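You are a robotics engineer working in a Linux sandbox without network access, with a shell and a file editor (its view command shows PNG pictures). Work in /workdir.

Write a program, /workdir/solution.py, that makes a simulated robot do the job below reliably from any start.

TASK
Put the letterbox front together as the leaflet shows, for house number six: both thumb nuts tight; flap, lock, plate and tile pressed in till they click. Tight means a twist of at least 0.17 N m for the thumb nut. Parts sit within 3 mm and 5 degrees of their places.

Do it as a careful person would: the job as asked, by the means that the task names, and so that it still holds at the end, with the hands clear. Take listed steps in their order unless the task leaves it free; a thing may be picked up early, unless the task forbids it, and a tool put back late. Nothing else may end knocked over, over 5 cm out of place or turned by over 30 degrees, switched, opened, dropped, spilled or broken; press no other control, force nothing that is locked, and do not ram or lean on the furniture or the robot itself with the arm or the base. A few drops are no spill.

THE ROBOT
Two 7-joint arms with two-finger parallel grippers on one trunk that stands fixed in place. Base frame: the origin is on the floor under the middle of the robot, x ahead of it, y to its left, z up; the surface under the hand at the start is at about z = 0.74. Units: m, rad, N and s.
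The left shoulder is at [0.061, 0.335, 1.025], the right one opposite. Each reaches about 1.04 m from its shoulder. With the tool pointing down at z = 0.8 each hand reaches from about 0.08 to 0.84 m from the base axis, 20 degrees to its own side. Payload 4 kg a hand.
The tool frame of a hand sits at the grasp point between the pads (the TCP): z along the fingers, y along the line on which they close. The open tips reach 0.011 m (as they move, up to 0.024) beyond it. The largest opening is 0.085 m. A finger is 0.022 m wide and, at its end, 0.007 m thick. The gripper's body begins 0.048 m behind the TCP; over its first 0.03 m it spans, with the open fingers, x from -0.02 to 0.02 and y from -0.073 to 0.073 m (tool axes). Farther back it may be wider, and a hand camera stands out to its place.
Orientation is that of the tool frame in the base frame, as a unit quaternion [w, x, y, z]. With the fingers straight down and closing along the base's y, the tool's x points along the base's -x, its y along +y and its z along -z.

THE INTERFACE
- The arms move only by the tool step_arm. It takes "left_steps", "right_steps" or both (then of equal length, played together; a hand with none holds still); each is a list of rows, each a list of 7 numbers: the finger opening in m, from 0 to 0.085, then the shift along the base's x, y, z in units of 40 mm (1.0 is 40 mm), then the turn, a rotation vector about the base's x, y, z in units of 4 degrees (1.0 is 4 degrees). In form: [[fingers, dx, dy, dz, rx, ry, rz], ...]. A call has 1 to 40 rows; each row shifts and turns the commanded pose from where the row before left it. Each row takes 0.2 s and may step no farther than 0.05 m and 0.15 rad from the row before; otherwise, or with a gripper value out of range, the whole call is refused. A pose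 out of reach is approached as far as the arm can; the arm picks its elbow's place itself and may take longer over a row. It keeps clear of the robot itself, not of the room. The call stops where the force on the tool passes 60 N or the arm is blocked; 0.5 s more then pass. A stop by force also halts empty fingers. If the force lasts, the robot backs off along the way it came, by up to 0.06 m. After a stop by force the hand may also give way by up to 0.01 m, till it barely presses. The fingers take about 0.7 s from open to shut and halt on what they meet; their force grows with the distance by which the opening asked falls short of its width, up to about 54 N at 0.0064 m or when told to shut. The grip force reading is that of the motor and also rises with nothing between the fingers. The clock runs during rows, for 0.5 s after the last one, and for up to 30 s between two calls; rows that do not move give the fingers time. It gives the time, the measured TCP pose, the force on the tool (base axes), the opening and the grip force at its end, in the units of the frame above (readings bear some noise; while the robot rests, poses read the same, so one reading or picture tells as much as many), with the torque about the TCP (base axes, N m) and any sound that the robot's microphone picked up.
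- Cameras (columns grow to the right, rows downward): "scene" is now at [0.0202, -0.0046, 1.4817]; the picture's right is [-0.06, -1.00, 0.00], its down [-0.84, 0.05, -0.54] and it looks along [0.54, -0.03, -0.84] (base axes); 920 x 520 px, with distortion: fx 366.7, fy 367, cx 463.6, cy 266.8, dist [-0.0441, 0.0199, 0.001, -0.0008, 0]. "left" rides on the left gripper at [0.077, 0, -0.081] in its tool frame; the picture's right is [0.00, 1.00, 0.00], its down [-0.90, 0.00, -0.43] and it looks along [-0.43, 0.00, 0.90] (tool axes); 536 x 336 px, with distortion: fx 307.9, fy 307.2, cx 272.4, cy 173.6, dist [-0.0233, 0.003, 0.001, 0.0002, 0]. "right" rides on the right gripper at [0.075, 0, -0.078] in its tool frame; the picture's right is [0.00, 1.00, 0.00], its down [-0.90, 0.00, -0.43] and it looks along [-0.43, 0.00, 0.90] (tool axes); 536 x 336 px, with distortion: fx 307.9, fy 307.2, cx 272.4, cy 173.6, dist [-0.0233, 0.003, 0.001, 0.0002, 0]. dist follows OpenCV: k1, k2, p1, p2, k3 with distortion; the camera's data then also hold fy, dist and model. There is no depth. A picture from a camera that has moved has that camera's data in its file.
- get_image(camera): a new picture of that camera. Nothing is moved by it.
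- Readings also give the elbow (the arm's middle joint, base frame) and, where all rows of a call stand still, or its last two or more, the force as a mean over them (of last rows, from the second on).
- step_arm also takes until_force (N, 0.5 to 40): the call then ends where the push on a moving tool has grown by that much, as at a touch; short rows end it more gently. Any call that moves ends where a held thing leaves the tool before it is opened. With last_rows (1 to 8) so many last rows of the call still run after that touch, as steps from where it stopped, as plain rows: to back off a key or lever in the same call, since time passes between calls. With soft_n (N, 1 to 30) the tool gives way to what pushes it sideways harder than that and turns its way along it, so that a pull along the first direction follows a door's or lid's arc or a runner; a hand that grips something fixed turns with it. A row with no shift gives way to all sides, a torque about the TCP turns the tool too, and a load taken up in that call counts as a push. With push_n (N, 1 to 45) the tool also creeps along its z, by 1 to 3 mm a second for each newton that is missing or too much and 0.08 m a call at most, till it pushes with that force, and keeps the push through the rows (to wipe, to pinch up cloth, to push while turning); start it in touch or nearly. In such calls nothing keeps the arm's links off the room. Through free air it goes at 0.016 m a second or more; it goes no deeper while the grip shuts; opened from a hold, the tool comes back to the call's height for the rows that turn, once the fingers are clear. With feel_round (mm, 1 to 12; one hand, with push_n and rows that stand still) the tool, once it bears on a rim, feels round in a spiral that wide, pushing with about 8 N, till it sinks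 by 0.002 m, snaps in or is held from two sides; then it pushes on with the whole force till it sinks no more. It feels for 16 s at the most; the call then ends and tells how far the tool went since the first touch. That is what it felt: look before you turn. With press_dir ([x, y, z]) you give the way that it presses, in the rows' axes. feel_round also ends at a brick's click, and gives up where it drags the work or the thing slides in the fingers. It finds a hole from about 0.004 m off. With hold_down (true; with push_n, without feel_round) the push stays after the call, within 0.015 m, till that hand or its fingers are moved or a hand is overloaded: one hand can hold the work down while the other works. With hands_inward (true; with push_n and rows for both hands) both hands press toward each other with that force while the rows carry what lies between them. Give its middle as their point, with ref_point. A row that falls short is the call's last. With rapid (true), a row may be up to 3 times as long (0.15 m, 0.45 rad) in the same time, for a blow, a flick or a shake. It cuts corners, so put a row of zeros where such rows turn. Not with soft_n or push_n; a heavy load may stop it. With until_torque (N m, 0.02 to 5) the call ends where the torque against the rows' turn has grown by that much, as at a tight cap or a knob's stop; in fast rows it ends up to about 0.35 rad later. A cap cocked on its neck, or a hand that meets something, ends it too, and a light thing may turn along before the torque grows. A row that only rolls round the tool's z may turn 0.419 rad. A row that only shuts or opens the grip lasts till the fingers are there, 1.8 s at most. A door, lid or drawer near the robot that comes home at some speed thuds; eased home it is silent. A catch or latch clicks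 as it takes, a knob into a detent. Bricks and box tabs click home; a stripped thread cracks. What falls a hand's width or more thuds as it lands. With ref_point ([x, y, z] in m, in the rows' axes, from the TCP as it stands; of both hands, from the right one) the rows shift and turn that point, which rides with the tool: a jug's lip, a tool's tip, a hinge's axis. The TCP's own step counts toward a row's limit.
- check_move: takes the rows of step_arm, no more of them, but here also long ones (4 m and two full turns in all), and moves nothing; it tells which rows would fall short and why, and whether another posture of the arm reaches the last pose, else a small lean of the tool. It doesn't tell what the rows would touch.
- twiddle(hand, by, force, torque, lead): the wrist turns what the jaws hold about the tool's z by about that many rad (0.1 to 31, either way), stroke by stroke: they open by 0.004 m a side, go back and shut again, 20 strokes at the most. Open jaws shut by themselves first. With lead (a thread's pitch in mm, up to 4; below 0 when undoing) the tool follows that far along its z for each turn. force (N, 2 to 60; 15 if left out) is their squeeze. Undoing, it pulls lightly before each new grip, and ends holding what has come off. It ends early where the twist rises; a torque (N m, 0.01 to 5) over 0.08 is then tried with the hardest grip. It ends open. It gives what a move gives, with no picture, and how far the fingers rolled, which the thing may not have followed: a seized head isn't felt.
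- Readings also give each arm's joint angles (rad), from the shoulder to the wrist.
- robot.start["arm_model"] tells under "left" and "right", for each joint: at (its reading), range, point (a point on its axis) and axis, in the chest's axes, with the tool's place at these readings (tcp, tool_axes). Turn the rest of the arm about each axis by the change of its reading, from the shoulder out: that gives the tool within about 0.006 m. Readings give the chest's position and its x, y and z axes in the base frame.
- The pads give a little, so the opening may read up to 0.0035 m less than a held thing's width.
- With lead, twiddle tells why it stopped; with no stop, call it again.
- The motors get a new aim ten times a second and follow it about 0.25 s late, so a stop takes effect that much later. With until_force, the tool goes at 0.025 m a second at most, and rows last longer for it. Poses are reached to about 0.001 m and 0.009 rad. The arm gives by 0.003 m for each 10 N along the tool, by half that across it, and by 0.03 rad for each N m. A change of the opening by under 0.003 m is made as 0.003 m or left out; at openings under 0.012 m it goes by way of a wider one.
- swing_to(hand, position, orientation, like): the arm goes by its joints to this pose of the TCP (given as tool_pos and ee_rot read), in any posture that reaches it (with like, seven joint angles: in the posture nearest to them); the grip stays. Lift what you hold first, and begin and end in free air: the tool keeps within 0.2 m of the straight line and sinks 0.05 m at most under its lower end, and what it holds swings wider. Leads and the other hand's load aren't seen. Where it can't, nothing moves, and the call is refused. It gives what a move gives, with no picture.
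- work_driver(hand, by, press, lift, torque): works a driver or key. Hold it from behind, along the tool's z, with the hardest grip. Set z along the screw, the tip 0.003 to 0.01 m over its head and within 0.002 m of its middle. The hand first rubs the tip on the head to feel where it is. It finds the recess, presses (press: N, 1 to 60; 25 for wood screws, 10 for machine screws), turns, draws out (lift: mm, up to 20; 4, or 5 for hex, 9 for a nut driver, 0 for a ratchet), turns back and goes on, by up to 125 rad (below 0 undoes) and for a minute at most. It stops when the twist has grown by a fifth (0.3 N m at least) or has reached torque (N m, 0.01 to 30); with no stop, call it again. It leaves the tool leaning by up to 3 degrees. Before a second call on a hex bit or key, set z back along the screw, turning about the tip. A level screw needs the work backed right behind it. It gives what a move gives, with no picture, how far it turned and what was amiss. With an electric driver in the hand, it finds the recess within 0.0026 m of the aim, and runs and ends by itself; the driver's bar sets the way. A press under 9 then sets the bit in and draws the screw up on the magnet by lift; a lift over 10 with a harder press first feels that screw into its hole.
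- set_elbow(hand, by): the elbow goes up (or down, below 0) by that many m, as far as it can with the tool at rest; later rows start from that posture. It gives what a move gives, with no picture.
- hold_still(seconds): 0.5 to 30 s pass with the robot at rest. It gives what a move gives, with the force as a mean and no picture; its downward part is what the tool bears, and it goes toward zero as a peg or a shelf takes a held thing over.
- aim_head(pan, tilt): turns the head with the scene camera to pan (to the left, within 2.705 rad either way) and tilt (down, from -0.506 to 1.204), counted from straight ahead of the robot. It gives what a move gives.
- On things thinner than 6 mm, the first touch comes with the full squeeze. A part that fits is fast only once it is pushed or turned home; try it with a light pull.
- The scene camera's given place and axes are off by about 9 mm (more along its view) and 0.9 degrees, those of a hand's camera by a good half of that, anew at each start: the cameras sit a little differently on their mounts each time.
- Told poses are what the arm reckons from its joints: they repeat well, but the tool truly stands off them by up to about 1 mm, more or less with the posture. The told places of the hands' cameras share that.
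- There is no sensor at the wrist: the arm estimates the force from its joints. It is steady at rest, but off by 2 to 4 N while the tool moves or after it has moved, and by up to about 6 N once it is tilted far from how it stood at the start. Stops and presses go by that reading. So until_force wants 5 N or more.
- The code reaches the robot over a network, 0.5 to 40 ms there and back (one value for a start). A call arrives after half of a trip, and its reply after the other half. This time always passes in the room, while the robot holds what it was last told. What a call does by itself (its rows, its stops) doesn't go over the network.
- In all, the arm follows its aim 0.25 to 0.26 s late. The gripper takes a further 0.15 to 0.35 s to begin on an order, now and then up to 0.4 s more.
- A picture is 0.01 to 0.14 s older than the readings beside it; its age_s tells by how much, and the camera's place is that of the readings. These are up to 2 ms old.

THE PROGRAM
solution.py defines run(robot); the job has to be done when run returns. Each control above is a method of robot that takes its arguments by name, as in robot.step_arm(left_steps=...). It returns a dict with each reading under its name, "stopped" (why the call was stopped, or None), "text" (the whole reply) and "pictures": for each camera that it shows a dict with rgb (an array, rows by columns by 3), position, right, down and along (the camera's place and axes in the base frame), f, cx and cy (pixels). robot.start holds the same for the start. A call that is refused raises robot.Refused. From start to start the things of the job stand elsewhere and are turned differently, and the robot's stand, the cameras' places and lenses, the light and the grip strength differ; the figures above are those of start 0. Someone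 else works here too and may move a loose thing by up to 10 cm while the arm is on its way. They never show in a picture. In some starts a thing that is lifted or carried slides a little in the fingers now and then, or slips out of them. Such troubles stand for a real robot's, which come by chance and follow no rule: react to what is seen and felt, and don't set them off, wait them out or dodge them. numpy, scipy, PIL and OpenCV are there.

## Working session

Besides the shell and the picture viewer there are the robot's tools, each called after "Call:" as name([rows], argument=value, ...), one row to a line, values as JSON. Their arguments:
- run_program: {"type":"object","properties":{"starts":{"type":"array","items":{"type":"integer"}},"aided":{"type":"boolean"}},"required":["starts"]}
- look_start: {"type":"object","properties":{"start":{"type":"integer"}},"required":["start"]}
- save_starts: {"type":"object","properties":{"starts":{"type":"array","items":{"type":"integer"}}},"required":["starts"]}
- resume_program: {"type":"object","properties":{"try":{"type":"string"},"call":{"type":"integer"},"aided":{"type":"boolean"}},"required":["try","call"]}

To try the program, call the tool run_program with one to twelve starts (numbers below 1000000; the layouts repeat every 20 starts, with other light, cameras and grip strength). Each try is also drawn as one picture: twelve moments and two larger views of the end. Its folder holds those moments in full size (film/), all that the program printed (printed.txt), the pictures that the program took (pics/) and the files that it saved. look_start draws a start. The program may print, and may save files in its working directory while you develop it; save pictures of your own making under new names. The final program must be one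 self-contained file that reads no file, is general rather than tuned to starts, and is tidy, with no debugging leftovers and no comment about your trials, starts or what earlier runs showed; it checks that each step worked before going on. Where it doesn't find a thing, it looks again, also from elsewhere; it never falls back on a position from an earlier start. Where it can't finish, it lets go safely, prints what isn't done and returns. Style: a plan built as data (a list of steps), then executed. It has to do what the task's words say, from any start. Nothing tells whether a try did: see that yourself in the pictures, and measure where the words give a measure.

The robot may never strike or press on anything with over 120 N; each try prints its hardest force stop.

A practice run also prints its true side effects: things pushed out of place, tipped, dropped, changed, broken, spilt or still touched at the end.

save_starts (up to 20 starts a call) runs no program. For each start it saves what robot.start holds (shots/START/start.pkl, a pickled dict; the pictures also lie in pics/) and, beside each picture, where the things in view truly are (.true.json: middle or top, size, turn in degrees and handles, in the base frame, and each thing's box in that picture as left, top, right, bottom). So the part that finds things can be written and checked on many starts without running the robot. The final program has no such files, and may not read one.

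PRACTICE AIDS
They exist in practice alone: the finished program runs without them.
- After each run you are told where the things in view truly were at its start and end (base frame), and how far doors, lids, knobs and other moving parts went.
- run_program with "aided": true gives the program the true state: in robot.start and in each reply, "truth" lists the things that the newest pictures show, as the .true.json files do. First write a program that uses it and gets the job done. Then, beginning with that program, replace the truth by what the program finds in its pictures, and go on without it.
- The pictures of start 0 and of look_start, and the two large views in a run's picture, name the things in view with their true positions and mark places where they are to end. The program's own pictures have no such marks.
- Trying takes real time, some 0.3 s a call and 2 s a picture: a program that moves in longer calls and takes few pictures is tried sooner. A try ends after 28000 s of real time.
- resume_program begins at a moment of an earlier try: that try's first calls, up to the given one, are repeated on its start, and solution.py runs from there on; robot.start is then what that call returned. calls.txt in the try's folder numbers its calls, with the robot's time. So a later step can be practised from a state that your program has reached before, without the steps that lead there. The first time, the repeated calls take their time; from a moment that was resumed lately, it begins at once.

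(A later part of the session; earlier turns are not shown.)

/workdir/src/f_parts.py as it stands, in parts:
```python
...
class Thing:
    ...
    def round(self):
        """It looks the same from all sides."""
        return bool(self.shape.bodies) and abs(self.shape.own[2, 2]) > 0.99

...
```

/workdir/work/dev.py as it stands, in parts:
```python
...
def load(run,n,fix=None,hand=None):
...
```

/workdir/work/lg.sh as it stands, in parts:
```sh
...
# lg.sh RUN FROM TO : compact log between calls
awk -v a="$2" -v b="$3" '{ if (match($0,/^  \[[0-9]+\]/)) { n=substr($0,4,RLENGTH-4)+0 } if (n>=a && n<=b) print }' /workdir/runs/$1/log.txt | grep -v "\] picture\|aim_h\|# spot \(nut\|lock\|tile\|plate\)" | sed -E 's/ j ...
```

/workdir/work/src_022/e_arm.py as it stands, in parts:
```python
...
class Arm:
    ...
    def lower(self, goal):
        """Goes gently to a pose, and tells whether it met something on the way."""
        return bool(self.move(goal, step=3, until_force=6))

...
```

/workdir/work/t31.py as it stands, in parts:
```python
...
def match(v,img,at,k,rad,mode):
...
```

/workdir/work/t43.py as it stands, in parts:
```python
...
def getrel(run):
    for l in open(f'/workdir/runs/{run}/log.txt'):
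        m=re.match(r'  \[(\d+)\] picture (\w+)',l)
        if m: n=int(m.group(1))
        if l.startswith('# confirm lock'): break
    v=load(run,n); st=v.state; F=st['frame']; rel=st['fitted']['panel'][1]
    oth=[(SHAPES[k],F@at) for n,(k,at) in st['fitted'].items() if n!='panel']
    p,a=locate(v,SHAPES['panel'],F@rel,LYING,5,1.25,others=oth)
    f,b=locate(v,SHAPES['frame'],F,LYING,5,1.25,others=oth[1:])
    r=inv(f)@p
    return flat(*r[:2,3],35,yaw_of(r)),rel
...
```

Call:
run_program(starts=[50,51,52,53,54,55,56,57], aided=true)

```text
start 50: the program ran to its end; ended at 1972 s after 1002 calls; force stops 1, the hardest at 80 N; side effects: none; picture: runs/023_start50/film.png
truly, at the start (base frame, m): letterbox frame middle [0.485, -0.031, 0.757], turned -94.0 degrees; letterbox hatch middle [0.589, 0.249, 0.753], turned -68.0 degrees; face panel middle [0.439, 0.277, 0.756], turned -91.0 degrees; slot flap middle [0.323, -0.045, 0.75], turned -94.0 degrees; thumb nut middle [0.499, -0.296, 0.75], turned 3.0 degrees; thumb nut middle [0.416, -0.299, 0.75], turned -105.0 degrees; lock barrel middle [0.355, -0.28, 0.751], turned -114.0 degrees; mail plate middle [0.661, 0.018, 0.747], turned -144.0 degrees; number tile middle [0.433, -0.243, 0.747], turned 170.0 degrees; panel rest middle [0.439, 0.277, 0.746], turned -91.0 degrees; letterbox leaflet middle [0.816, 0.053, 0.873], turned -88.0 degrees; boxwood sprig middle [0.521, 0.45, 0.815], turned -90.0 degrees; boxwood sprig middle [0.601, 0.45, 0.815], turned -90.0 degrees
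truly, at the end (base frame, m): letterbox frame middle [0.475, -0.037, 0.757], turned -78.0 degrees; letterbox hatch middle [0.454, -0.042, 0.779], turned -78.0 degrees; face panel middle [0.442, -0.043, 0.78], turned -79.0 degrees; slot flap middle [0.532, -0.025, 0.777], turned -78.0 degrees; thumb nut middle [0.425, 0.04, 0.794], turned 42.0 degrees; thumb nut middle [0.416, -0.298, 0.75], turned -104.0 degrees; lock barrel middle [0.355, -0.28, 0.751], turned -114.0 degrees; mail plate middle [0.661, 0.018, 0.747], turned -144.0 degrees; number tile middle [0.433, -0.243, 0.747], turned 170.0 degrees; boxwood sprig middle [0.521, 0.45, 0.815], turned -90.0 degrees; boxwood sprig middle [0.521, 0.53, 0.815], turned -90.0 degrees; pot lid middle [0.395, 0.49, 0.762], turned -90.0 degrees; brass pot middle [0.395, 0.64, 0.771], turned -90.0 degrees; boxwood sprig middle [0.601, 0.45, 0.815], turned -90.0 degrees; boxwood sprig middle [0.601, 0.53, 0.815], turned -90.0 degrees; sprig block middle [0.56, 0.49, 0.76], turned -90.0 degrees
[140] FAILED left nut the right hand did not get there: the held thing left the tool (hook) 
[193] FAILED right nut the right hand did not get there: the held thing left the tool (hook) 
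[223] FAILED right nut the frame is not where it was 
[301] FAILED right nut the left hand did not get there: stopped in row 26 (left hand): the force
[460] FAILED right nut no nut is to be seen 
[527] FAILED right nut no nut is to be seen 
[578] FAILED right nut no nut is to be seen 
[700] FAILED right nut no nut is to be seen 
[791] FAILED right nut no nut is to be seen 
[916] FAILED right nut no hand can take the nut to its place 
[998] FAILED right nut no nut is to be seen 
Not done: right nut, lock, plate, tile (no nut is to be seen).

start 51: the program ran to its end; ended at 1074 s after 780 calls; force stops 0; side effects: lb nut1 is still touched; picture: runs/023_start51/film.png
truly, at the start (base frame, m): letterbox frame middle [0.417, 0.102, 0.757], turned -1.0 degrees; letterbox hatch middle [0.485, 0.365, 0.753], turned 78.0 degrees; face panel middle [0.327, 0.359, 0.756], turned -80.0 degrees; slot flap middle [0.236, 0.132, 0.75], turned -86.0 degrees; thumb nut middle [0.35, -0.106, 0.75], turned 70.0 degrees; thumb nut middle [0.363, -0.182, 0.75], turned -77.0 degrees; lock barrel middle [0.252, -0.185, 0.751], turned -46.0 degrees; mail plate middle [0.423, -0.055, 0.747], turned 26.0 degrees; number tile middle [0.532, -0.159, 0.747], turned -169.0 degrees; letterbox leaflet middle [0.73, -0.004, 0.873], turned -86.0 degrees; boxwood sprig middle [0.502, 0.55, 0.815], turned -90.0 degrees; boxwood sprig middle [0.422, 0.549, 0.815], turned -90.0 degrees; panel rest middle [0.327, 0.359, 0.746], turned -80.0 degrees; boxwood sprig middle [0.502, 0.629, 0.815], turned -90.0 degrees; boxwood sprig middle [0.422, 0.629, 0.815], turned -90.0 degrees; sprig block middle [0.46, 0.59, 0.76], turned -90.0 degrees
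truly, at the end (base frame, m): letterbox frame middle [0.417, 0.102, 0.757], turned -1.0 degrees; letterbox hatch middle [0.416, 0.081, 0.779], turned -1.0 degrees; face panel middle [0.415, 0.068, 0.78], turned -1.0 degrees; slot flap middle [0.418, 0.16, 0.777], turned -1.0 degrees; thumb nut middle [0.354, -0.099, 0.753], turned 77.0 degrees; thumb nut middle [0.17, 0.058, 0.747], turned -13.0 degrees; lock barrel middle [0.252, -0.185, 0.751], turned -46.0 degrees; mail plate middle [0.422, -0.055, 0.747], turned 26.0 degrees; number tile middle [0.532, -0.159, 0.747], turned -169.0 degrees; boxwood sprig middle [0.422, 0.549, 0.815], turned -90.0 degrees; boxwood sprig middle [0.422, 0.629, 0.815], turned -90.0 degrees; boxwood sprig middle [0.502, 0.55, 0.815], turned -90.0 degrees; pot lid middle [0.295, 0.59, 0.762], turned -90.0 degrees; boxwood sprig middle [0.502, 0.629, 0.815], turned -90.0 degrees; panel rest middle [0.326, 0.359, 0.746], turned -79.0 degrees; sprig block middle [0.46, 0.59, 0.76], turned -90.0 degrees
[133] FAILED left nut the right hand did not get there: the held thing left the tool (hook) 
[189] FAILED left nut no nut is to be seen 
[265] FAILED left nut the fingers did not close on the nut 
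[353] FAILED left nut the fingers did not close on the nut 
[428] FAILED left nut no nut is to be seen 
[494] FAILED left nut no nut is to be seen 
[551] FAILED left nut no nut is to be seen 
[608] FAILED left nut no nut is to be seen 
[685] FAILED left nut the fingers met something over the nut 
[776] FAILED left nut the nut is not where it was 
Not done: left nut, right nut, lock, plate, tile (the nut is not where it was).

start 52: the program ran to its end; ended at 1326 s after 669 calls; force stops 0; side effects: none; picture: runs/023_start52/film.png
truly, at the start (base frame, m): letterbox frame middle [0.534, 0.043, 0.757], turned -174.0 degrees; letterbox hatch middle [0.593, 0.334, 0.753], turned -93.0 degrees; face panel middle [0.412, 0.352, 0.756], turned -123.0 degrees; slot flap middle [0.333, 0.098, 0.75], turned 80.0 degrees; thumb nut middle [0.456, -0.133, 0.75], turned -63.0 degrees; thumb nut middle [0.454, -0.213, 0.75], turned -100.0 degrees; lock barrel middle [0.647, -0.125, 0.751], turned 180.0 degrees; mail plate middle [0.568, -0.098, 0.747], turned -175.0 degrees; number tile middle [0.605, -0.212, 0.747], turned -131.0 degrees; panel rest middle [0.412, 0.352, 0.746], turned -123.0 degrees; boxwood sprig middle [0.521, 0.55, 0.815], turned -90.0 degrees; boxwood sprig middle [0.601, 0.55, 0.815], turned -90.0 degrees; letterbox leaflet middle [0.832, 0.033, 0.873], turned -89.0 degrees
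truly, at the end (base frame, m): letterbox frame middle [0.533, 0.041, 0.757], turned -173.0 degrees; letterbox hatch middle [0.531, 0.063, 0.779], turned -173.0 degrees; face panel middle [0.529, 0.075, 0.78], turned -172.0 degrees; slot flap middle [0.541, -0.016, 0.777], turned -173.0 degrees; thumb nut middle [0.614, 0.085, 0.794], turned -65.0 degrees; thumb nut middle [0.444, 0.064, 0.794], turned -90.0 degrees; lock barrel middle [0.525, 0.082, 0.782], turned -173.0 degrees; mail plate middle [0.571, 0.072, 0.788], turned -172.0 degrees; number tile middle [0.483, 0.068, 0.788], turned -172.0 degrees; boxwood sprig middle [0.521, 0.55, 0.815], turned -90.0 degrees; boxwood sprig middle [0.521, 0.63, 0.815], turned -90.0 degrees; pot lid middle [0.395, 0.59, 0.762], turned -90.0 degrees; panel rest middle [0.412, 0.352, 0.746], turned -123.0 degrees; boxwood sprig middle [0.601, 0.55, 0.815], turned -90.0 degrees; boxwood sprig middle [0.601, 0.63, 0.815], turned -90.0 degrees; brass pot middle [0.395, 0.74, 0.771], turned -90.0 degrees
[133] FAILED left nut the right hand did not get there: the held thing left the tool (hook) 
[234] FAILED left nut the fingers did not close on the nut 
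[416] FAILED right nut the right hand did not get there: the held thing left the tool (hook) 
[550] FAILED plate the plate is not where it was 
The tile is fast, but it does not look right.

start 53: the program ran to its end; ended at 1694 s after 919 calls; force stops 0; side effects: none; picture: runs/023_start53/film.png
truly, at the start (base frame, m): letterbox frame middle [0.45, 0.042, 0.757], turned -91.0 degrees; letterbox hatch middle [0.489, 0.309, 0.753], turned -99.0 degrees; face panel middle [0.282, 0.335, 0.756], turned -84.0 degrees; slot flap middle [0.289, 0.094, 0.75], turned -106.0 degrees; thumb nut middle [0.287, -0.085, 0.75], turned 94.0 degrees; thumb nut middle [0.291, -0.18, 0.75], turned -50.0 degrees; lock barrel middle [0.461, -0.152, 0.751], turned 73.0 degrees; mail plate middle [0.357, -0.209, 0.747], turned 6.0 degrees; number tile middle [0.474, -0.209, 0.747], turned -106.0 degrees; letterbox leaflet middle [0.689, 0.162, 0.873], turned -87.0 degrees; panel rest middle [0.282, 0.335, 0.746], turned -84.0 degrees; boxwood sprig middle [0.501, 0.55, 0.815], turned -90.0 degrees; boxwood sprig middle [0.421, 0.55, 0.815], turned -90.0 degrees
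truly, at the end (base frame, m): letterbox frame middle [0.439, 0.045, 0.757], turned -89.0 degrees; letterbox hatch middle [0.418, 0.045, 0.779], turned -89.0 degrees; face panel middle [0.405, 0.046, 0.78], turned -89.0 degrees; slot flap middle [0.497, 0.046, 0.777], turned -89.0 degrees; thumb nut middle [0.404, 0.131, 0.794], turned 77.0 degrees; thumb nut middle [0.408, -0.041, 0.794], turned -25.0 degrees; lock barrel middle [0.398, 0.042, 0.782], turned 91.0 degrees; mail plate middle [0.412, 0.087, 0.788], turned -89.0 degrees; number tile middle [0.406, 0.0, 0.788], turned -89.0 degrees; boxwood sprig middle [0.422, 0.55, 0.815], turned -90.0 degrees; boxwood sprig middle [0.421, 0.63, 0.815], turned -90.0 degrees; boxwood sprig middle [0.502, 0.553, 0.815], turned -89.0 degrees; pot lid middle [0.295, 0.59, 0.762], turned -90.0 degrees; boxwood sprig middle [0.501, 0.63, 0.815], turned -90.0 degrees; panel rest middle [0.283, 0.335, 0.746], turned -84.0 degrees; sprig block middle [0.46, 0.591, 0.76], turned -90.0 degrees
[74] FAILED hatch the left hand did not get there: stopped in row 4 (left hand): the held thing
[159] FAILED left nut the right hand did not get there: the held thing left the tool (hook) 
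[269] FAILED left nut the fingers did not close on the nut 
[367] FAILED left nut the fingers did not close on the nut 
[411] FAILED left nut the fingers did not close on the nut 
[517] FAILED left nut the fingers did not close on the nut 
[681] FAILED right nut the fingers met something over the nut 
[712] FAILED right nut the left hand did not get there: the held thing left the tool (hook)

start 54: the program ran to its end; ended at 1114 s after 483 calls; force stops 0; side effects: none; picture: runs/023_start54/film.png
truly, at the start (base frame, m): letterbox frame middle [0.517, -0.041, 0.757], turned -88.0 degrees; letterbox hatch middle [0.576, 0.281, 0.753], turned -109.0 degrees; face panel middle [0.426, 0.252, 0.756], turned -87.0 degrees; slot flap middle [0.373, -0.071, 0.75], turned -82.0 degrees; thumb nut middle [0.344, -0.254, 0.75], turned -85.0 degrees; thumb nut middle [0.414, -0.286, 0.75], turned -82.0 degrees; lock barrel middle [0.463, -0.262, 0.751], turned -57.0 degrees; mail plate middle [0.646, -0.075, 0.747], turned 87.0 degrees; number tile middle [0.722, -0.301, 0.747], turned -103.0 degrees; panel rest middle [0.426, 0.252, 0.746], turned -87.0 degrees; boxwood sprig middle [0.521, 0.45, 0.815], turned -90.0 degrees; letterbox leaflet middle [0.789, -0.023, 0.873], turned -90.0 degrees; boxwood sprig middle [0.601, 0.45, 0.815], turned -90.0 degrees
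truly, at the end (base frame, m): letterbox frame middle [0.511, -0.049, 0.757], turned -87.0 degrees; letterbox hatch middle [0.489, -0.05, 0.779], turned -87.0 degrees; face panel middle [0.477, -0.05, 0.78], turned -87.0 degrees; slot flap middle [0.569, -0.046, 0.777], turned -87.0 degrees; thumb nut middle [0.472, 0.035, 0.794], turned -97.0 degrees; thumb nut middle [0.482, -0.137, 0.794], turned -83.0 degrees; lock barrel middle [0.469, -0.054, 0.781], turned -87.0 degrees; mail plate middle [0.483, -0.009, 0.788], turned -87.0 degrees; number tile middle [0.48, -0.096, 0.788], turned -87.0 degrees; boxwood sprig middle [0.521, 0.45, 0.815], turned -90.0 degrees; boxwood sprig middle [0.521, 0.53, 0.815], turned -90.0 degrees; pot lid middle [0.395, 0.49, 0.762], turned -90.0 degrees; brass pot middle [0.395, 0.64, 0.771], turned -90.0 degrees; boxwood sprig middle [0.601, 0.45, 0.815], turned -90.0 degrees; boxwood sprig middle [0.601, 0.53, 0.815], turned -90.0 degrees; sprig block middle [0.56, 0.49, 0.76], turned -90.0 degrees
[141] FAILED left nut the right hand did not get there: the held thing left the tool (hook) 
[232] FAILED left nut the nut does not go in 
[317] FAILED right nut the right hand did not get there: the held thing left the tool (hook)

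start 55: the program ran to its end; ended at 2021 s after 881 calls; force stops 0; side effects: none; picture: runs/023_start55/film.png
truly, at the start (base frame, m): letterbox frame middle [0.382, 0.027, 0.757], turned -93.0 degrees; letterbox hatch middle [0.469, 0.326, 0.753], turned 83.0 degrees; face panel middle [0.333, 0.282, 0.756], turned -96.0 degrees; slot flap middle [0.235, 0.118, 0.75], turned -101.0 degrees; thumb nut middle [0.266, -0.149, 0.75], turned -114.0 degrees; thumb nut middle [0.407, -0.277, 0.75], turned -103.0 degrees; lock barrel middle [0.46, -0.153, 0.751], turned 59.0 degrees; mail plate middle [0.523, 0.002, 0.747], turned -93.0 degrees; number tile middle [0.54, -0.304, 0.747], turned -174.0 degrees; letterbox leaflet middle [0.679, 0.046, 0.873], turned -89.0 degrees; panel rest middle [0.333, 0.282, 0.746], turned -96.0 degrees; boxwood sprig middle [0.502, 0.5, 0.815], turned -90.0 degrees; boxwood sprig middle [0.422, 0.499, 0.815], turned -90.0 degrees; boxwood sprig middle [0.502, 0.579, 0.815], turned -90.0 degrees
truly, at the end (base frame, m): letterbox frame middle [0.38, 0.028, 0.757], turned -92.0 degrees; letterbox hatch middle [0.358, 0.028, 0.779], turned -92.0 degrees; face panel middle [0.346, 0.03, 0.78], turned -92.0 degrees; slot flap middle [0.438, 0.026, 0.777], turned -92.0 degrees; thumb nut middle [0.349, 0.115, 0.794], turned -119.0 degrees; thumb nut middle [0.343, -0.057, 0.794], turned -151.0 degrees; lock barrel middle [0.338, 0.026, 0.782], turned 88.0 degrees; mail plate middle [0.355, 0.07, 0.788], turned -92.0 degrees; number tile middle [0.345, -0.016, 0.788], turned -92.0 degrees; boxwood sprig middle [0.422, 0.499, 0.815], turned -90.0 degrees; boxwood sprig middle [0.422, 0.579, 0.815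], turned -90.0 degrees; boxwood sprig middle [0.502, 0.5, 0.815], turned -90.0 degrees; boxwood sprig middle [0.502, 0.579, 0.815], turned -90.0 degrees; pot lid middle [0.295, 0.54, 0.762], turned -90.0 degrees; sprig block middle [0.46, 0.54, 0.76], turned -90.0 degrees; brass pot middle [0.295, 0.69, 0.771], turned -90.0 degrees
[33] FAILED flap the flap is not where it was 
[127] FAILED hatch the hatch does not go in 
[205] FAILED panel the panel does not lie in its place 
[226] FAILED panel the fingers did not close on the panel 
[248] FAILED panel the fingers did not close on the panel 
[282] FAILED panel the left hand did not get clear: stopped in row 3 (left hand): the held thing
[305] FAILED panel the fingers did not close on the panel 
[327] FAILED panel the fingers did not close on the panel 
[414] FAILED left nut the left hand did not get there: the held thing left the tool (hook) 
[547] FAILED right nut the right hand did not get there: the held thing left the tool (hook) 
[707] FAILED lock the left hand did not get there: stopped in row 5 (left hand): the held thing

start 56: the program ran to its end; ended at 1145 s after 529 calls; force stops 0; side effects: none; picture: runs/023_start56/film.png
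truly, at the start (base frame, m): letterbox frame middle [0.542, 0.007, 0.757], turned -177.0 degrees; letterbox hatch middle [0.622, 0.263, 0.753], turned 84.0 degrees; face panel middle [0.498, 0.288, 0.756], turned -94.0 degrees; slot flap middle [0.341, 0.048, 0.75], turned 105.0 degrees; thumb nut middle [0.374, -0.138, 0.75], turned -128.0 degrees; thumb nut middle [0.461, -0.15, 0.75], turned -126.0 degrees; lock barrel middle [0.352, -0.235, 0.751], turned -85.0 degrees; mail plate middle [0.564, -0.273, 0.747], turned -160.0 degrees; number tile middle [0.603, -0.177, 0.747], turned -95.0 degrees; panel rest middle [0.498, 0.288, 0.746], turned -94.0 degrees; boxwood sprig middle [0.521, 0.5, 0.815], turned -90.0 degrees
truly, at the end (base frame, m): letterbox frame middle [0.54, 0.008, 0.757], turned -176.0 degrees; letterbox hatch middle [0.538, 0.03, 0.779], turned -177.0 degrees; face panel middle [0.537, 0.041, 0.78], turned -176.0 degrees; slot flap middle [0.544, -0.05, 0.777], turned -176.0 degrees; thumb nut middle [0.623, 0.047, 0.794], turned -118.0 degrees; thumb nut middle [0.452, 0.037, 0.794], turned -114.0 degrees; lock barrel middle [0.534, 0.05, 0.782], turned 3.0 degrees; mail plate middle [0.578, 0.036, 0.788], turned -176.0 degrees; number tile middle [0.491, 0.039, 0.788], turned -176.0 degrees; boxwood sprig middle [0.521, 0.5, 0.815], turned -90.0 degrees; boxwood sprig middle [0.521, 0.58, 0.815], turned -90.0 degrees; pot lid middle [0.395, 0.54, 0.762], turned -90.0 degrees; boxwood sprig middle [0.601, 0.5, 0.815], turned -90.0 degrees; brass pot middle [0.395, 0.69, 0.771], turned -90.0 degrees; boxwood sprig middle [0.601, 0.58, 0.815], turned -90.0 degrees; sprig block middle [0.56, 0.54, 0.76], turned -90.0 degrees
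[33] FAILED flap the flap is not where it was 
[157] FAILED left nut the right hand did not get there: the held thing left the tool (hook) 
[161] FAILED left nut the right hand did not get there: out of reach 
[256] FAILED left nut the nut is not where it was 
[359] FAILED right nut the right hand did not get there: the held thing left the tool (hook)

start 57: the program ran to its end; ended at 2308 s after 1425 calls; force stops 2, the hardest at 90 N; side effects: none; picture: runs/023_start57/film.png
truly, at the start (base frame, m): letterbox frame middle [0.396, -0.035, 0.757], turned 71.0 degrees; letterbox hatch middle [0.514, 0.254, 0.753], turned 100.0 degrees; face panel middle [0.342, 0.256, 0.756], turned -120.0 degrees; slot flap middle [0.595, -0.033, 0.75], turned 73.0 degrees; thumb nut middle [0.393, -0.219, 0.75], turned 155.0 degrees; thumb nut middle [0.347, -0.319, 0.75], turned -86.0 degrees; lock barrel middle [0.541, -0.215, 0.751], turned 14.0 degrees; mail plate middle [0.336, -0.25, 0.747], turned -63.0 degrees; number tile middle [0.447, -0.262, 0.747], turned 168.0 degrees; letterbox leaflet middle [0.778, 0.073, 0.873], turned -89.0 degrees; panel rest middle [0.342, 0.256, 0.746], turned -120.0 degrees
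truly, at the end (base frame, m): letterbox frame middle [0.397, -0.025, 0.757], turned 70.0 degrees; letterbox hatch middle [0.419, -0.032, 0.779], turned 70.0 degrees; face panel middle [0.431, -0.036, 0.78], turned 70.0 degrees; slot flap middle [0.343, -0.005, 0.777], turned 70.0 degrees; thumb nut middle [0.459, 0.045, 0.794], turned 158.0 degrees; thumb nut middle [0.401, -0.117, 0.794], turned -44.0 degrees; lock barrel middle [0.438, -0.036, 0.781], turned 70.0 degrees; mail plate middle [0.409, -0.072, 0.788], turned 70.0 degrees; number tile middle [0.446, 0.007, 0.788], turned 70.0 degrees; boxwood sprig middle [0.471, 0.45, 0.815], turned -90.0 degrees; boxwood sprig middle [0.471, 0.53, 0.815], turned -90.0 degrees; pot lid middle [0.345, 0.49, 0.762], turned -90.0 degrees; boxwood sprig middle [0.551, 0.45, 0.815], turned -90.0 degrees; boxwood sprig middle [0.552, 0.529, 0.815], turned -90.0 degrees; brass pot middle [0.345, 0.64, 0.771], turned -90.0 degrees; sprig block middle [0.51, 0.49, 0.76], turned -90.0 degrees
[142] FAILED left nut the right hand did not get there: the held thing left the tool (hook) 
[182] FAILED left nut the left nut is not on its stud 
[288] FAILED left nut the fingers did not close on the nut 
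[495] FAILED left nut no hand can take the nut to its place 
[579] FAILED left nut no nut is to be seen 
[669] FAILED left nut the nut is not where it was 
[764] FAILED left nut the left hand did not get there: stopped in row 29 (left hand): the force 
[869] FAILED left nut the left hand did not get there: stopped in row 28 (left hand): the force 
[1016] FAILED left nut the left nut is not on its stud 
[1168] FAILED right nut the right hand did not get there: the held thing left the tool (hook)
```

```bash
cd /workdir && cat > work/nl.py <<'E'
# nl.py RUN FROM TO KEY: decisions with the truth
import sys,re,pickle,numpy as np
run,lo,hi,key=sys.argv[1],int(sys.argv[2]),int(sys.argv[3]),sys.argv[4]
n=0;last=None
for l in open(f'/workdir/runs/{run}/log.txt'):
    m=re.match(r'  \[(\d+)\] (picture)?',l)
    if m: n=int(m.group(1))
    if not lo<=n<=hi: continue
    if m and m.group(2):
        d=pickle.load(open(f'/workdir/runs/{run}/p{n:03d}.pkl','rb'))
        t=[([round(c*1000) for c in x['centre']],x['tilt']) for x in d['truth'] or [] if key in x['name'] and 'rest' not in x['name']]
        if t!=last and t: print(f'   TRUTH@{n}',t); last=t
    elif l.startswith('#') and not re.match(r'# (chose|spot (?!%s)|direct|held|base|frame|gripped)'%key.split()[-1],l): print(n,l[2:].strip()[:125])
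    elif m and ('stopped' in l and 'UF' not in l and 'until_force' not in l or 'heard' in l): print(re.sub(r' j \[[^]]*\]','',l.strip())[:200])
E
python3 work/nl.py 023_start50 185 470 nut
```

```text
   TRUTH@189 [([456, 57, 794], 0), ([416, -299, 750], 0)]
   TRUTH@192 [([456, 57, 794], 0), ([445, -115, 835], 1)]
193 HOOK drop right nut 6 7 [445.5 -116.8 801.0 0.2 -0.1 26.5]
193 FAILED right nut the right hand did not get there: the held thing left the tool (hook)
   TRUTH@205 [([456, 55, 795], 2), ([416, -298, 750], 0)]
208 spot nut [397.0 -306.0 740.0 0.0 0.0 -0.0] 0.94 False
211 reseat [4.8 0.1 5.0 0.3 -1.2 -0.1] 0.90
[218] 553.2 step_ r {'push_n': 12, 'feel_round': 3, 'press_dir': [0, 0, -1]} [495.8 -40.7 801.8 -1.5 8.1 -86.8] F [1.3, 0.4, -4.3] w 16.6 ['the right tool went since the first touch: [-0.0085, -0.0035
   TRUTH@223 [([425, 40, 794], 0), ([416, -298, 750], 0)]
223 FAILED right nut the frame is not where it was
231 spot nut [397.5 -306.0 740.0 0.0 0.0 -0.0] 0.95 True
234 reseat [0.9 0.5 1.0 0.4 -0.0 -0.6] 0.90
237 recognise nut 1 [444.2 -290.1 740.0 0.0 0.0 -160.0] False 0.45 [415.5 -299.1 751.6 0.0 0.2 0.0] 2
240 recognise nut 1 [435.8 -277.3 740.0 0.0 0.0 170.0] False 0.27 [444.2 -290.1 740.0 0.0 0.0 -160.0] 1
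243 sweep nut [415.0 -297.0 740.0 0.0 0.0 -0.0] 0.91
246 recognise nut 0 [392.6 -320.8 740.0 0.0 0.0 -0.0] False 0.58 [415.0 -297.0 740.0 0.0 0.0 -0.0] 2
249 recognise nut 1 [394.3 -325.4 740.0 0.0 0.0 -70.0] False 0.54 [392.6 -320.8 740.0 0.0 0.0 -0.0] 1
252 recognise nut 1 [395.4 -328.0 740.0 0.0 0.0 -80.0] False 0.50 [394.3 -325.4 740.0 0.0 0.0 -70.0] 1
255 recognise nut 0 [389.1 -325.9 740.0 0.0 0.0 -0.0] False 0.60 [395.4 -328.0 740.0 0.0 0.0 -80.0] 1
258 sweep nut [904.0 -147.0 740.0 0.0 0.0 -0.0] 0.54
261 recognise nut 0 [903.3 -153.3 740.0 0.0 0.0 -0.0] False 0.45 [904.0 -147.0 740.0 0.0 0.0 -0.0] 2
264 recognise nut 0 [910.3 -154.7 740.0 0.0 0.0 -0.0] False 0.45 [903.3 -153.3 740.0 0.0 0.0 -0.0] 1
267 recognise nut 1 [930.6 -149.0 740.0 0.0 0.0 10.0] False 0.48 [910.3 -154.7 740.0 0.0 0.0 -0.0] 1
270 recognise nut 1 [925.1 -154.2 740.0 0.0 0.0 10.0] False 0.46 [930.6 -149.0 740.0 0.0 0.0 10.0] 1
275 sweep nut [895.0 264.0 740.0 0.0 0.0 -0.0] 0.48
278 recognise nut 0 [894.3 271.7 740.0 0.0 0.0 -0.0] False 0.44 [895.0 264.0 740.0 0.0 0.0 -0.0] 2
281 recognise nut 0 [918.1 272.4 740.0 0.0 0.0 -0.0] False 0.44 [894.3 271.7 740.0 0.0 0.0 -0.0] 1
284 recognise nut 0 [925.8 278.0 740.0 0.0 0.0 -0.0] False 0.44 [918.1 272.4 740.0 0.0 0.0 -0.0] 1
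290 recognise nut 1 [941.2 260.8 740.0 0.0 0.0 -140.0] False 0.61 [925.8 278.0 740.0 0.0 0.0 -0.0] 1
296 sweep nut [364.0 39.0 740.0 0.0 0.0 -0.0] 0.43
299 recognise nut 1 [402.6 50.1 740.0 0.0 0.0 10.0] False 0.29 [364.0 39.0 740.0 0.0 0.0 -0.0] 2
299 drag nut [25.0 0.0 0.0] 18.37 [945.4 264.3 764.3]
[301] 676.0 step_ l  [911.2 258.3 936.2 29.9 -4.4 -90.0] F [0.0, 0.8, 2.4] w 0.0 ['stopped in row 26 (left hand): the force on the tool passed its limit at 80 N (the readings are from after the stop);
301 FAILED right nut the left hand did not get there: stopped in row 26 (left hand): the force on the tool passed its limit at 80
309 spot nut [397.6 -306.0 740.0 0.0 0.0 -0.0] 0.95 True
312 reseat [0.9 0.4 0.8 0.5 -0.2 -0.5] 0.93
317 recognise nut 1 [970.1 306.4 740.0 0.0 0.0 -80.0] False 0.35 [941.2 260.8 740.0 0.0 0.0 -140.0] 2
321 recognise nut 1 [749.2 -161.7 740.0 0.0 0.0 -0.0] False 0.49 [787.0 -169.3 766.0 0.0 0.0 -0.0] 2
326 recognise nut 1 [753.7 -167.0 740.0 0.0 0.0 40.0] False 0.57 [749.2 -161.7 740.0 0.0 0.0 -0.0] 1
331 recognise nut 1 [774.9 -163.6 740.0 0.0 0.0 170.0] False 0.52 [753.7 -167.0 740.0 0.0 0.0 40.0] 1
334 recognise nut 1 [781.3 -164.0 740.0 0.0 0.0 -10.0] False 0.46 [774.9 -163.6 740.0 0.0 0.0 170.0] 1
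337 sweep nut [418.0 -300.0 740.0 0.0 0.0 -0.0] 0.94
342 recognise nut 1 [444.7 -290.3 740.0 0.0 0.0 -170.0] False 0.47 [418.0 -300.0 740.0 0.0 0.0 -0.0] 2
345 recognise nut 1 [436.2 -278.1 740.0 0.0 0.0 -10.0] False 0.23 [444.7 -290.3 740.0 0.0 0.0 -170.0] 1
348 sweep nut [919.0 -183.0 740.0 0.0 0.0 -0.0] 0.54
351 recognise nut 0 [918.3 -187.2 740.0 0.0 0.0 -0.0] False 0.42 [919.0 -183.0 740.0 0.0 0.0 -0.0] 2
354 recognise nut 0 [917.6 -190.0 740.0 0.0 0.0 -0.0] False 0.42 [918.3 -187.2 740.0 0.0 0.0 -0.0] 1
357 recognise nut 0 [923.2 -172.5 740.0 0.0 0.0 -0.0] False 0.42 [917.6 -190.0 740.0 0.0 0.0 -0.0] 1
360 recognise nut 0 [921.8 -174.6 740.0 0.0 0.0 -0.0] False 0.42 [923.2 -172.5 740.0 0.0 0.0 -0.0] 1
365 sweep nut [724.0 45.0 740.0 0.0 0.0 -0.0] 0.52
368 recognise nut 1 [775.0 53.5 740.0 0.0 0.0 60.0] False 0.49 [724.0 45.0 740.0 0.0 0.0 -0.0] 2
371 recognise nut 1 [772.5 35.5 740.0 0.0 0.0 80.0] False 0.58 [775.0 53.5 740.0 0.0 0.0 60.0] 1
374 recognise nut 1 [781.1 39.7 740.0 0.0 0.0 80.0] False 0.67 [772.5 35.5 740.0 0.0 0.0 80.0] 1
379 recognise nut 1 [773.1 38.9 740.0 0.0 0.0 80.0] False 0.54 [781.1 39.7 740.0 0.0 0.0 80.0] 1
384 sweep nut [364.0 39.0 740.0 0.0 0.0 -0.0] 0.43
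387 recognise nut 1 [402.3 51.4 740.0 0.0 0.0 -170.0] False 0.30 [364.0 39.0 740.0 0.0 0.0 -0.0] 2
387 drag nut [-39.0 22.5 0.0] 25.00 [780.1 34.3 764.3]
395 recognise nut 1 [779.6 44.9 740.0 0.0 0.0 80.0] False 0.62 [742.1 62.2 740.0 0.0 0.0 80.0] 2
398 recognise nut 1 [772.5 36.9 740.0 0.0 0.0 80.0] False 0.62 [779.6 44.9 740.0 0.0 0.0 80.0] 1
400 drag nut [-21.7 12.5 0.0] 26.33 [771.5 31.5 764.3]
408 recognise nut 1 [773.9 39.0 740.0 0.0 0.0 80.0] False 0.64 [750.8 49.4 740.0 0.0 0.0 80.0] 2
411 recognise nut 1 [771.5 33.7 740.0 0.0 0.0 80.0] False 0.63 [773.9 39.0 740.0 0.0 0.0 80.0] 1
414 recognise nut 1 [782.7 36.7 740.0 0.0 0.0 -100.0] False 0.66 [771.5 33.7 740.0 0.0 0.0 80.0] 1
417 recognise nut 1 [770.7 33.1 740.0 0.0 0.0 80.0] False 0.61 [782.7 36.7 740.0 0.0 0.0 -100.0] 1
417 drag nut [-39.0 22.5 0.0] 25.00 [783.7 42.1 764.3]
425 recognise nut 1 [777.3 44.0 740.0 0.0 0.0 80.0] False 0.58 [743.8 59.2 740.0 0.0 0.0 -100.0] 2
428 recognise nut 1 [773.1 36.2 740.0 0.0 0.0 80.0] False 0.59 [777.3 44.0 740.0 0.0 0.0 80.0] 1
431 recognise nut 1 [783.2 37.3 740.0 0.0 0.0 -100.0] False 0.69 [773.1 36.2 740.0 0.0 0.0 80.0] 1
434 recognise nut 1 [772.0 34.3 740.0 0.0 0.0 80.0] False 0.57 [783.2 37.3 740.0 0.0 0.0 -100.0] 1
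434 drag nut [-39.0 22.5 0.0] 25.00 [784.2 42.7 764.3]
442 recognise nut 1 [778.5 40.3 740.0 0.0 0.0 80.0] False 0.58 [744.3 59.8 740.0 0.0 0.0 -100.0] 2
445 recognise nut 1 [774.3 32.5 740.0 0.0 0.0 80.0] False 0.58 [778.5 40.3 740.0 0.0 0.0 80.0] 1
448 recognise nut 1 [777.9 32.5 740.0 0.0 0.0 80.0] False 0.56 [774.3 32.5 740.0 0.0 0.0 80.0] 1
453 recognise nut 1 [772.8 36.3 740.0 0.0 0.0 80.0] False 0.54 [777.9 32.5 740.0 0.0 0.0 80.0] 1
453 drag nut [-21.7 12.5 0.0] 26.33 [773.3 27.1 764.3]
460 FAILED right nut no nut is to be seen
468 spot nut [397.5 -306.3 740.0 0.0 0.0 -0.0] 0.95 True
```

```bash
cd /workdir && python3 work/nl.py 023_start51 125 440 nut
```

```text
   TRUTH@127 [([350, -106, 750], 0), ([363, -182, 750], 0)]
127 sight nut [363.6 -183.5 739.9 0.0 -0.0 -0.0] 0.81 8
133 HOOK drop left nut 11 17 [328.1 69.9 824.9 -0.3 0.2 29.8]
133 FAILED left nut the right hand did not get there: the held thing left the tool (hook)
   TRUTH@140 [([350, -106, 750], 0), ([171, 62, 748], 62)]
   TRUTH@143 [([350, -106, 750], 0), ([171, 61, 748], 60)]
143 spot nut [352.5 -93.6 740.0 0.0 0.0 -0.0] 0.96 True
143 spot nut [424.0 549.0 740.0 0.0 0.0 -0.0] 0.45 False
143 spot nut [424.0 549.0 740.0 0.0 0.0 -0.0] 0.45 False
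146 reseat [1.0 0.5 2.4 0.5 -0.4 0.2] 0.94
149 recognise nut 0 [329.3 87.8 781.0 0.0 0.0 -0.5] True 0.30 [328.1 69.9 824.9 -0.3 0.2 29.8] 2
   TRUTH@152 [([350, -106, 750], 0), ([171, 61, 748], 59)]
152 recognise nut 2 [176.7 46.2 740.0 0.0 0.0 -0.0] False 0.39 [178.8 54.6 766.0 0.0 0.0 -0.0] 2
   TRUTH@157 [([350, -106, 750], 0), ([170, 59, 747], 51)]
157 sweep nut [349.0 -105.0 740.0 0.0 0.0 -0.0] 0.95
160 recognise nut 0 [388.2 -83.3 740.0 0.0 0.0 -0.0] False 0.53 [349.0 -105.0 740.0 0.0 0.0 -0.0] 2
163 recognise nut 1 [421.7 -86.2 740.0 0.0 0.0 -140.0] False 0.29 [388.2 -83.3 740.0 0.0 0.0 -0.0] 1
   TRUTH@166 [([350, -106, 750], 0), ([170, 59, 747], 50)]
166 sweep nut [346.0 -105.0 740.0 0.0 0.0 -0.0] 0.91
   TRUTH@169 [([350, -106, 750], 0), ([170, 58, 747], 49)]
169 recognise nut 1 [351.2 -136.3 740.0 0.0 0.0 -50.0] False 0.69 [346.0 -105.0 740.0 0.0 0.0 -0.0] 2
172 recognise nut 1 [354.6 -140.9 740.0 0.0 0.0 140.0] False 0.25 [351.2 -136.3 740.0 0.0 0.0 -50.0] 1
   TRUTH@177 [([350, -106, 750], 0), ([170, 58, 747], 48)]
177 sweep nut [799.0 207.0 740.0 0.0 0.0 -0.0] 0.52
180 recognise nut 0 [823.5 208.4 740.0 0.0 0.0 -0.0] False 0.45 [799.0 207.0 740.0 0.0 0.0 -0.0] 2
183 recognise nut 0 [827.7 209.8 740.0 0.0 0.0 -0.0] False 0.30 [823.5 208.4 740.0 0.0 0.0 -0.0] 1
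186 sweep nut [607.0 114.0 740.0 0.0 0.0 -0.0] 0.41
189 recognise nut 1 [560.8 146.4 740.0 0.0 0.0 100.0] False 0.26 [607.0 114.0 740.0 0.0 0.0 -0.0] 2
189 FAILED left nut no nut is to be seen
197 spot nut [352.6 -93.5 740.0 0.0 0.0 -0.0] 0.95 True
197 spot nut [424.0 549.0 740.0 0.0 0.0 -0.0] 0.45 False
197 spot nut [424.0 549.0 740.0 0.0 0.0 -0.0] 0.45 False
200 reseat [0.9 0.5 2.4 0.4 -0.4 0.2] 0.94
203 recognise nut 0 [329.3 87.8 781.0 0.0 0.0 -0.5] True 0.30 [328.1 69.9 824.9 -0.3 0.2 29.8] 2
206 recognise nut 0 [801.8 210.6 740.0 0.0 0.0 -0.0] False 0.38 [824.2 234.4 766.0 0.0 0.0 -0.0] 2
209 recognise nut 2 [176.6 44.7 740.0 0.0 0.0 -0.0] False 0.36 [178.7 54.5 766.0 0.0 0.0 -0.0] 2
214 sweep nut [349.0 -105.0 740.0 0.0 0.0 -0.0] 0.95
217 recognise nut 0 [388.2 -84.0 740.0 0.0 0.0 -0.0] False 0.51 [349.0 -105.0 740.0 0.0 0.0 -0.0] 2
220 recognise nut 1 [421.7 -86.9 740.0 0.0 0.0 -140.0] False 0.20 [388.2 -84.0 740.0 0.0 0.0 -0.0] 1
223 sweep nut [346.0 -105.0 740.0 0.0 0.0 -0.0] 0.89
226 recognise nut 1 [351.2 -136.3 740.0 0.0 0.0 -50.0] False 0.68 [346.0 -105.0 740.0 0.0 0.0 -0.0] 2
229 recognise nut 1 [354.0 -139.5 740.0 0.0 0.0 -40.0] False 0.17 [351.2 -136.3 740.0 0.0 0.0 -50.0] 1
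   TRUTH@234 [([350, -106, 750], 0), ([170, 58, 747], 47)]
234 sweep nut [520.0 -3.0 740.0 0.0 0.0 -0.0] 0.41
237 recognise nut 0 [515.8 -5.8 740.0 0.0 0.0 -0.0] False 0.49 [520.0 -3.0 740.0 0.0 0.0 -0.0] 2
240 recognise nut 0 [515.1 -5.1 740.0 0.0 0.0 -0.0] False 0.45 [515.8 -5.8 740.0 0.0 0.0 -0.0] 1
243 recognise nut 0 [491.3 -7.9 740.0 0.0 0.0 -0.0] False 0.39 [515.1 -5.1 740.0 0.0 0.0 -0.0] 1
246 sweep nut [355.0 -105.0 740.0 0.0 0.0 -0.0] 0.48
249 recognise nut 1 [363.0 -121.1 740.0 0.0 0.0 -140.0] False 0.44 [355.0 -105.0 740.0 0.0 0.0 -0.0] 2
252 recognise nut 1 [366.0 -117.8 740.0 0.0 0.0 -150.0] False 0.53 [363.0 -121.1 740.0 0.0 0.0 -140.0] 1
255 recognise nut 1 [359.7 -125.3 740.0 0.0 0.0 -40.0] False 0.59 [366.0 -117.8 740.0 0.0 0.0 -150.0] 1
258 recognise nut 1 [356.7 -124.4 740.0 0.0 0.0 100.0] False 0.53 [359.7 -125.3 740.0 0.0 0.0 -40.0] 1
261 sight nut [370.5 -124.3 740.0 0.0 0.0 -40.0] 0.85 8
265 FAILED left nut the fingers did not close on the nut
274 spot nut [352.4 -93.6 740.0 0.0 0.0 -0.0] 0.96 True
274 spot nut [424.0 549.0 740.0 0.0 0.0 -0.0] 0.45 False
274 spot nut [424.0 549.0 740.0 0.0 0.0 -0.0] 0.45 False
277 reseat [1.0 0.6 2.4 0.5 -0.4 0.2] 0.94
280 recognise nut 1 [360.4 -126.6 740.0 0.0 0.0 -30.0] False 0.65 [370.5 -124.3 740.0 0.0 0.0 -40.0] 2
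283 recognise nut 1 [361.7 -125.7 740.0 0.0 0.0 -30.0] False 0.65 [360.4 -126.6 740.0 0.0 0.0 -30.0] 1
286 recognise nut 1 [365.9 -124.3 740.0 0.0 0.0 -20.0] False 0.65 [361.7 -125.7 740.0 0.0 0.0 -30.0] 1
289 recognise nut 1 [359.7 -125.0 740.0 0.0 0.0 -20.0] False 0.60 [365.9 -124.3 740.0 0.0 0.0 -20.0] 1
292 recognise nut 1 [781.0 218.0 740.0 0.0 0.0 -10.0] False 0.32 [824.4 234.5 766.0 0.0 0.0 -0.0] 2
295 recognise nut 1 [177.9 70.3 740.0 0.0 0.0 -10.0] False 0.41 [178.9 51.6 766.0 0.0 0.0 -0.0] 2
298 recognise nut 2 [176.5 77.3 740.0 0.0 0.0 -0.0] False 0.40 [177.9 70.3 740.0 0.0 0.0 -10.0] 1
301 recognise nut 2 [178.6 82.2 740.0 0.0 0.0 -0.0] False 0.41 [176.5 77.3 740.0 0.0 0.0 -0.0] 1
304 recognise nut 2 [173.7 76.6 740.0 0.0 0.0 -0.0] False 0.39 [178.6 82.2 740.0 0.0 0.0 -0.0] 1
309 sweep nut [349.0 -105.0 740.0 0.0 0.0 -0.0] 0.94
312 recognise nut 1 [357.2 -131.1 740.0 0.0 0.0 -40.0] False 0.49 [349.0 -105.0 740.0 0.0 0.0 -0.0] 2
315 recognise nut 1 [359.3 -135.6 740.0 0.0 0.0 -20.0] False 0.20 [357.2 -131.1 740.0 0.0 0.0 -40.0] 1
318 sweep nut [346.0 -105.0 740.0 0.0 0.0 -0.0] 0.91
321 recognise nut 1 [351.6 -135.3 740.0 0.0 0.0 -40.0] False 0.70 [346.0 -105.0 740.0 0.0 0.0 -0.0] 2
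324 recognise nut 1 [351.2 -142.3 740.0 0.0 0.0 -40.0] False 0.38 [351.6 -135.3 740.0 0.0 0.0 -40.0] 1
329 sweep nut [424.0 222.0 740.0 0.0 0.0 -0.0] 0.42
332 recognise nut 0 [416.7 193.1 781.0 0.0 0.0 -0.5] True 0.23 [424.0 222.0 740.0 0.0 0.0 -0.0] 2
335 sweep nut [355.0 -105.0 740.0 0.0 0.0 -0.0] 0.48
338 recognise nut 1 [362.6 -120.6 740.0 0.0 0.0 -140.0] False 0.47 [355.0 -105.0 740.0 0.0 0.0 -0.0] 2
341 recognise nut 1 [365.6 -118.8 740.0 0.0 0.0 -150.0] False 0.52 [362.6 -120.6 740.0 0.0 0.0 -140.0] 1
344 recognise nut 1 [360.6 -124.8 740.0 0.0 0.0 -30.0] False 0.60 [365.6 -118.8 740.0 0.0 0.0 -150.0] 1
347 recognise nut 1 [361.2 -120.4 740.0 0.0 0.0 -150.0] False 0.59 [360.6 -124.8 740.0 0.0 0.0 -30.0] 1
350 sight nut [372.2 -122.9 740.0 0.0 0.0 -30.0] 0.67 8
353 FAILED left nut the fingers did not close on the nut
362 spot nut [352.4 -93.6 740.0 0.0 0.0 -0.0] 0.96 True
362 spot nut [424.0 549.0 740.0 0.0 0.0 -0.0] 0.45 False
362 spot nut [424.0 549.0 740.0 0.0 0.0 -0.0] 0.45 False
365 reseat [1.0 0.6 2.4 0.5 -0.4 0.3] 0.94
368 recognise nut 1 [360.7 -126.0 740.0 0.0 0.0 -30.0] False 0.63 [372.2 -122.9 740.0 0.0 0.0 -30.0] 2
371 recognise nut 1 [361.7 -125.7 740.0 0.0 0.0 -30.0] False 0.64 [360.7 -126.0 740.0 0.0 0.0 -30.0] 1
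374 recognise nut 1 [365.9 -124.3 740.0 0.0 0.0 -20.0] False 0.65 [361.7 -125.7 740.0 0.0 0.0 -30.0] 1
377 recognise nut 1 [359.7 -125.0 740.0 0.0 0.0 -20.0] False 0.63 [365.9 -124.3 740.0 0.0 0.0 -20.0] 1
380 recognise nut 1 [781.1 218.7 740.0 0.0 0.0 -10.0] False 0.32 [824.4 234.5 766.0 0.0 0.0 -0.0] 2
385 sweep nut [349.0 -105.0 740.0 0.0 0.0 -0.0] 0.94
388 recognise nut 1 [358.8 -130.2 740.0 0.0 0.0 -10.0] False 0.51 [349.0 -105.0 740.0 0.0 0.0 -0.0] 2
391 recognise nut 1 [358.8 -136.6 740.0 0.0 0.0 -40.0] False 0.17 [358.8 -130.2 740.0 0.0 0.0 -10.0] 1
394 sweep nut [346.0 -105.0 740.0 0.0 0.0 -0.0] 0.91
397 recognise nut 1 [351.6 -135.3 740.0 0.0 0.0 -40.0] False 0.72 [346.0 -105.0 740.0 0.0 0.0 -0.0] 2
400 recognise nut 1 [351.5 -142.5 740.0 0.0 0.0 -30.0] False 0.34 [351.6 -135.3 740.0 0.0 0.0 -40.0] 1
405 sweep nut [424.0 222.0 740.0 0.0 0.0 -0.0] 0.42
408 recognise nut 0 [418.7 193.1 781.0 0.0 0.0 -0.5] True 0.23 [424.0 222.0 740.0 0.0 0.0 -0.0] 2
411 sweep nut [355.0 -105.0 740.0 0.0 0.0 -0.0] 0.55
414 recognise nut 1 [362.5 -120.9 740.0 0.0 0.0 -150.0] False 0.44 [355.0 -105.0 740.0 0.0 0.0 -0.0] 2
417 recognise nut 1 [360.3 -124.1 740.0 0.0 0.0 100.0] False 0.51 [362.5 -120.9 740.0 0.0 0.0 -150.0] 1
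420 recognise nut 1 [363.5 -115.9 740.0 0.0 0.0 -140.0] False 0.28 [360.3 -124.1 740.0 0.0 0.0 100.0] 1
420 drag nut [21.7 12.5 0.0] 26.33 [360.7 -122.4 764.3]
   TRUTH@428 [([354, -99, 753], 41), ([170, 58, 747], 47)]
428 recognise nut 1 [361.2 -132.0 740.0 0.0 0.0 80.0] False 0.29 [387.6 -111.8 740.0 0.0 0.0 -20.0] 2
428 FAILED left nut no nut is to be seen
436 spot nut [355.5 -87.6 740.0 0.0 0.0 -0.0] 0.94 True
436 spot nut [424.0 549.0 740.0 0.0 0.0 -0.0] 0.45 False
436 spot nut [424.0 549.0 740.0 0.0 0.0 -0.0] 0.45 False
439 reseat [0.9 0.6 2.3 0.5 -0.4 0.2] 0.96
```

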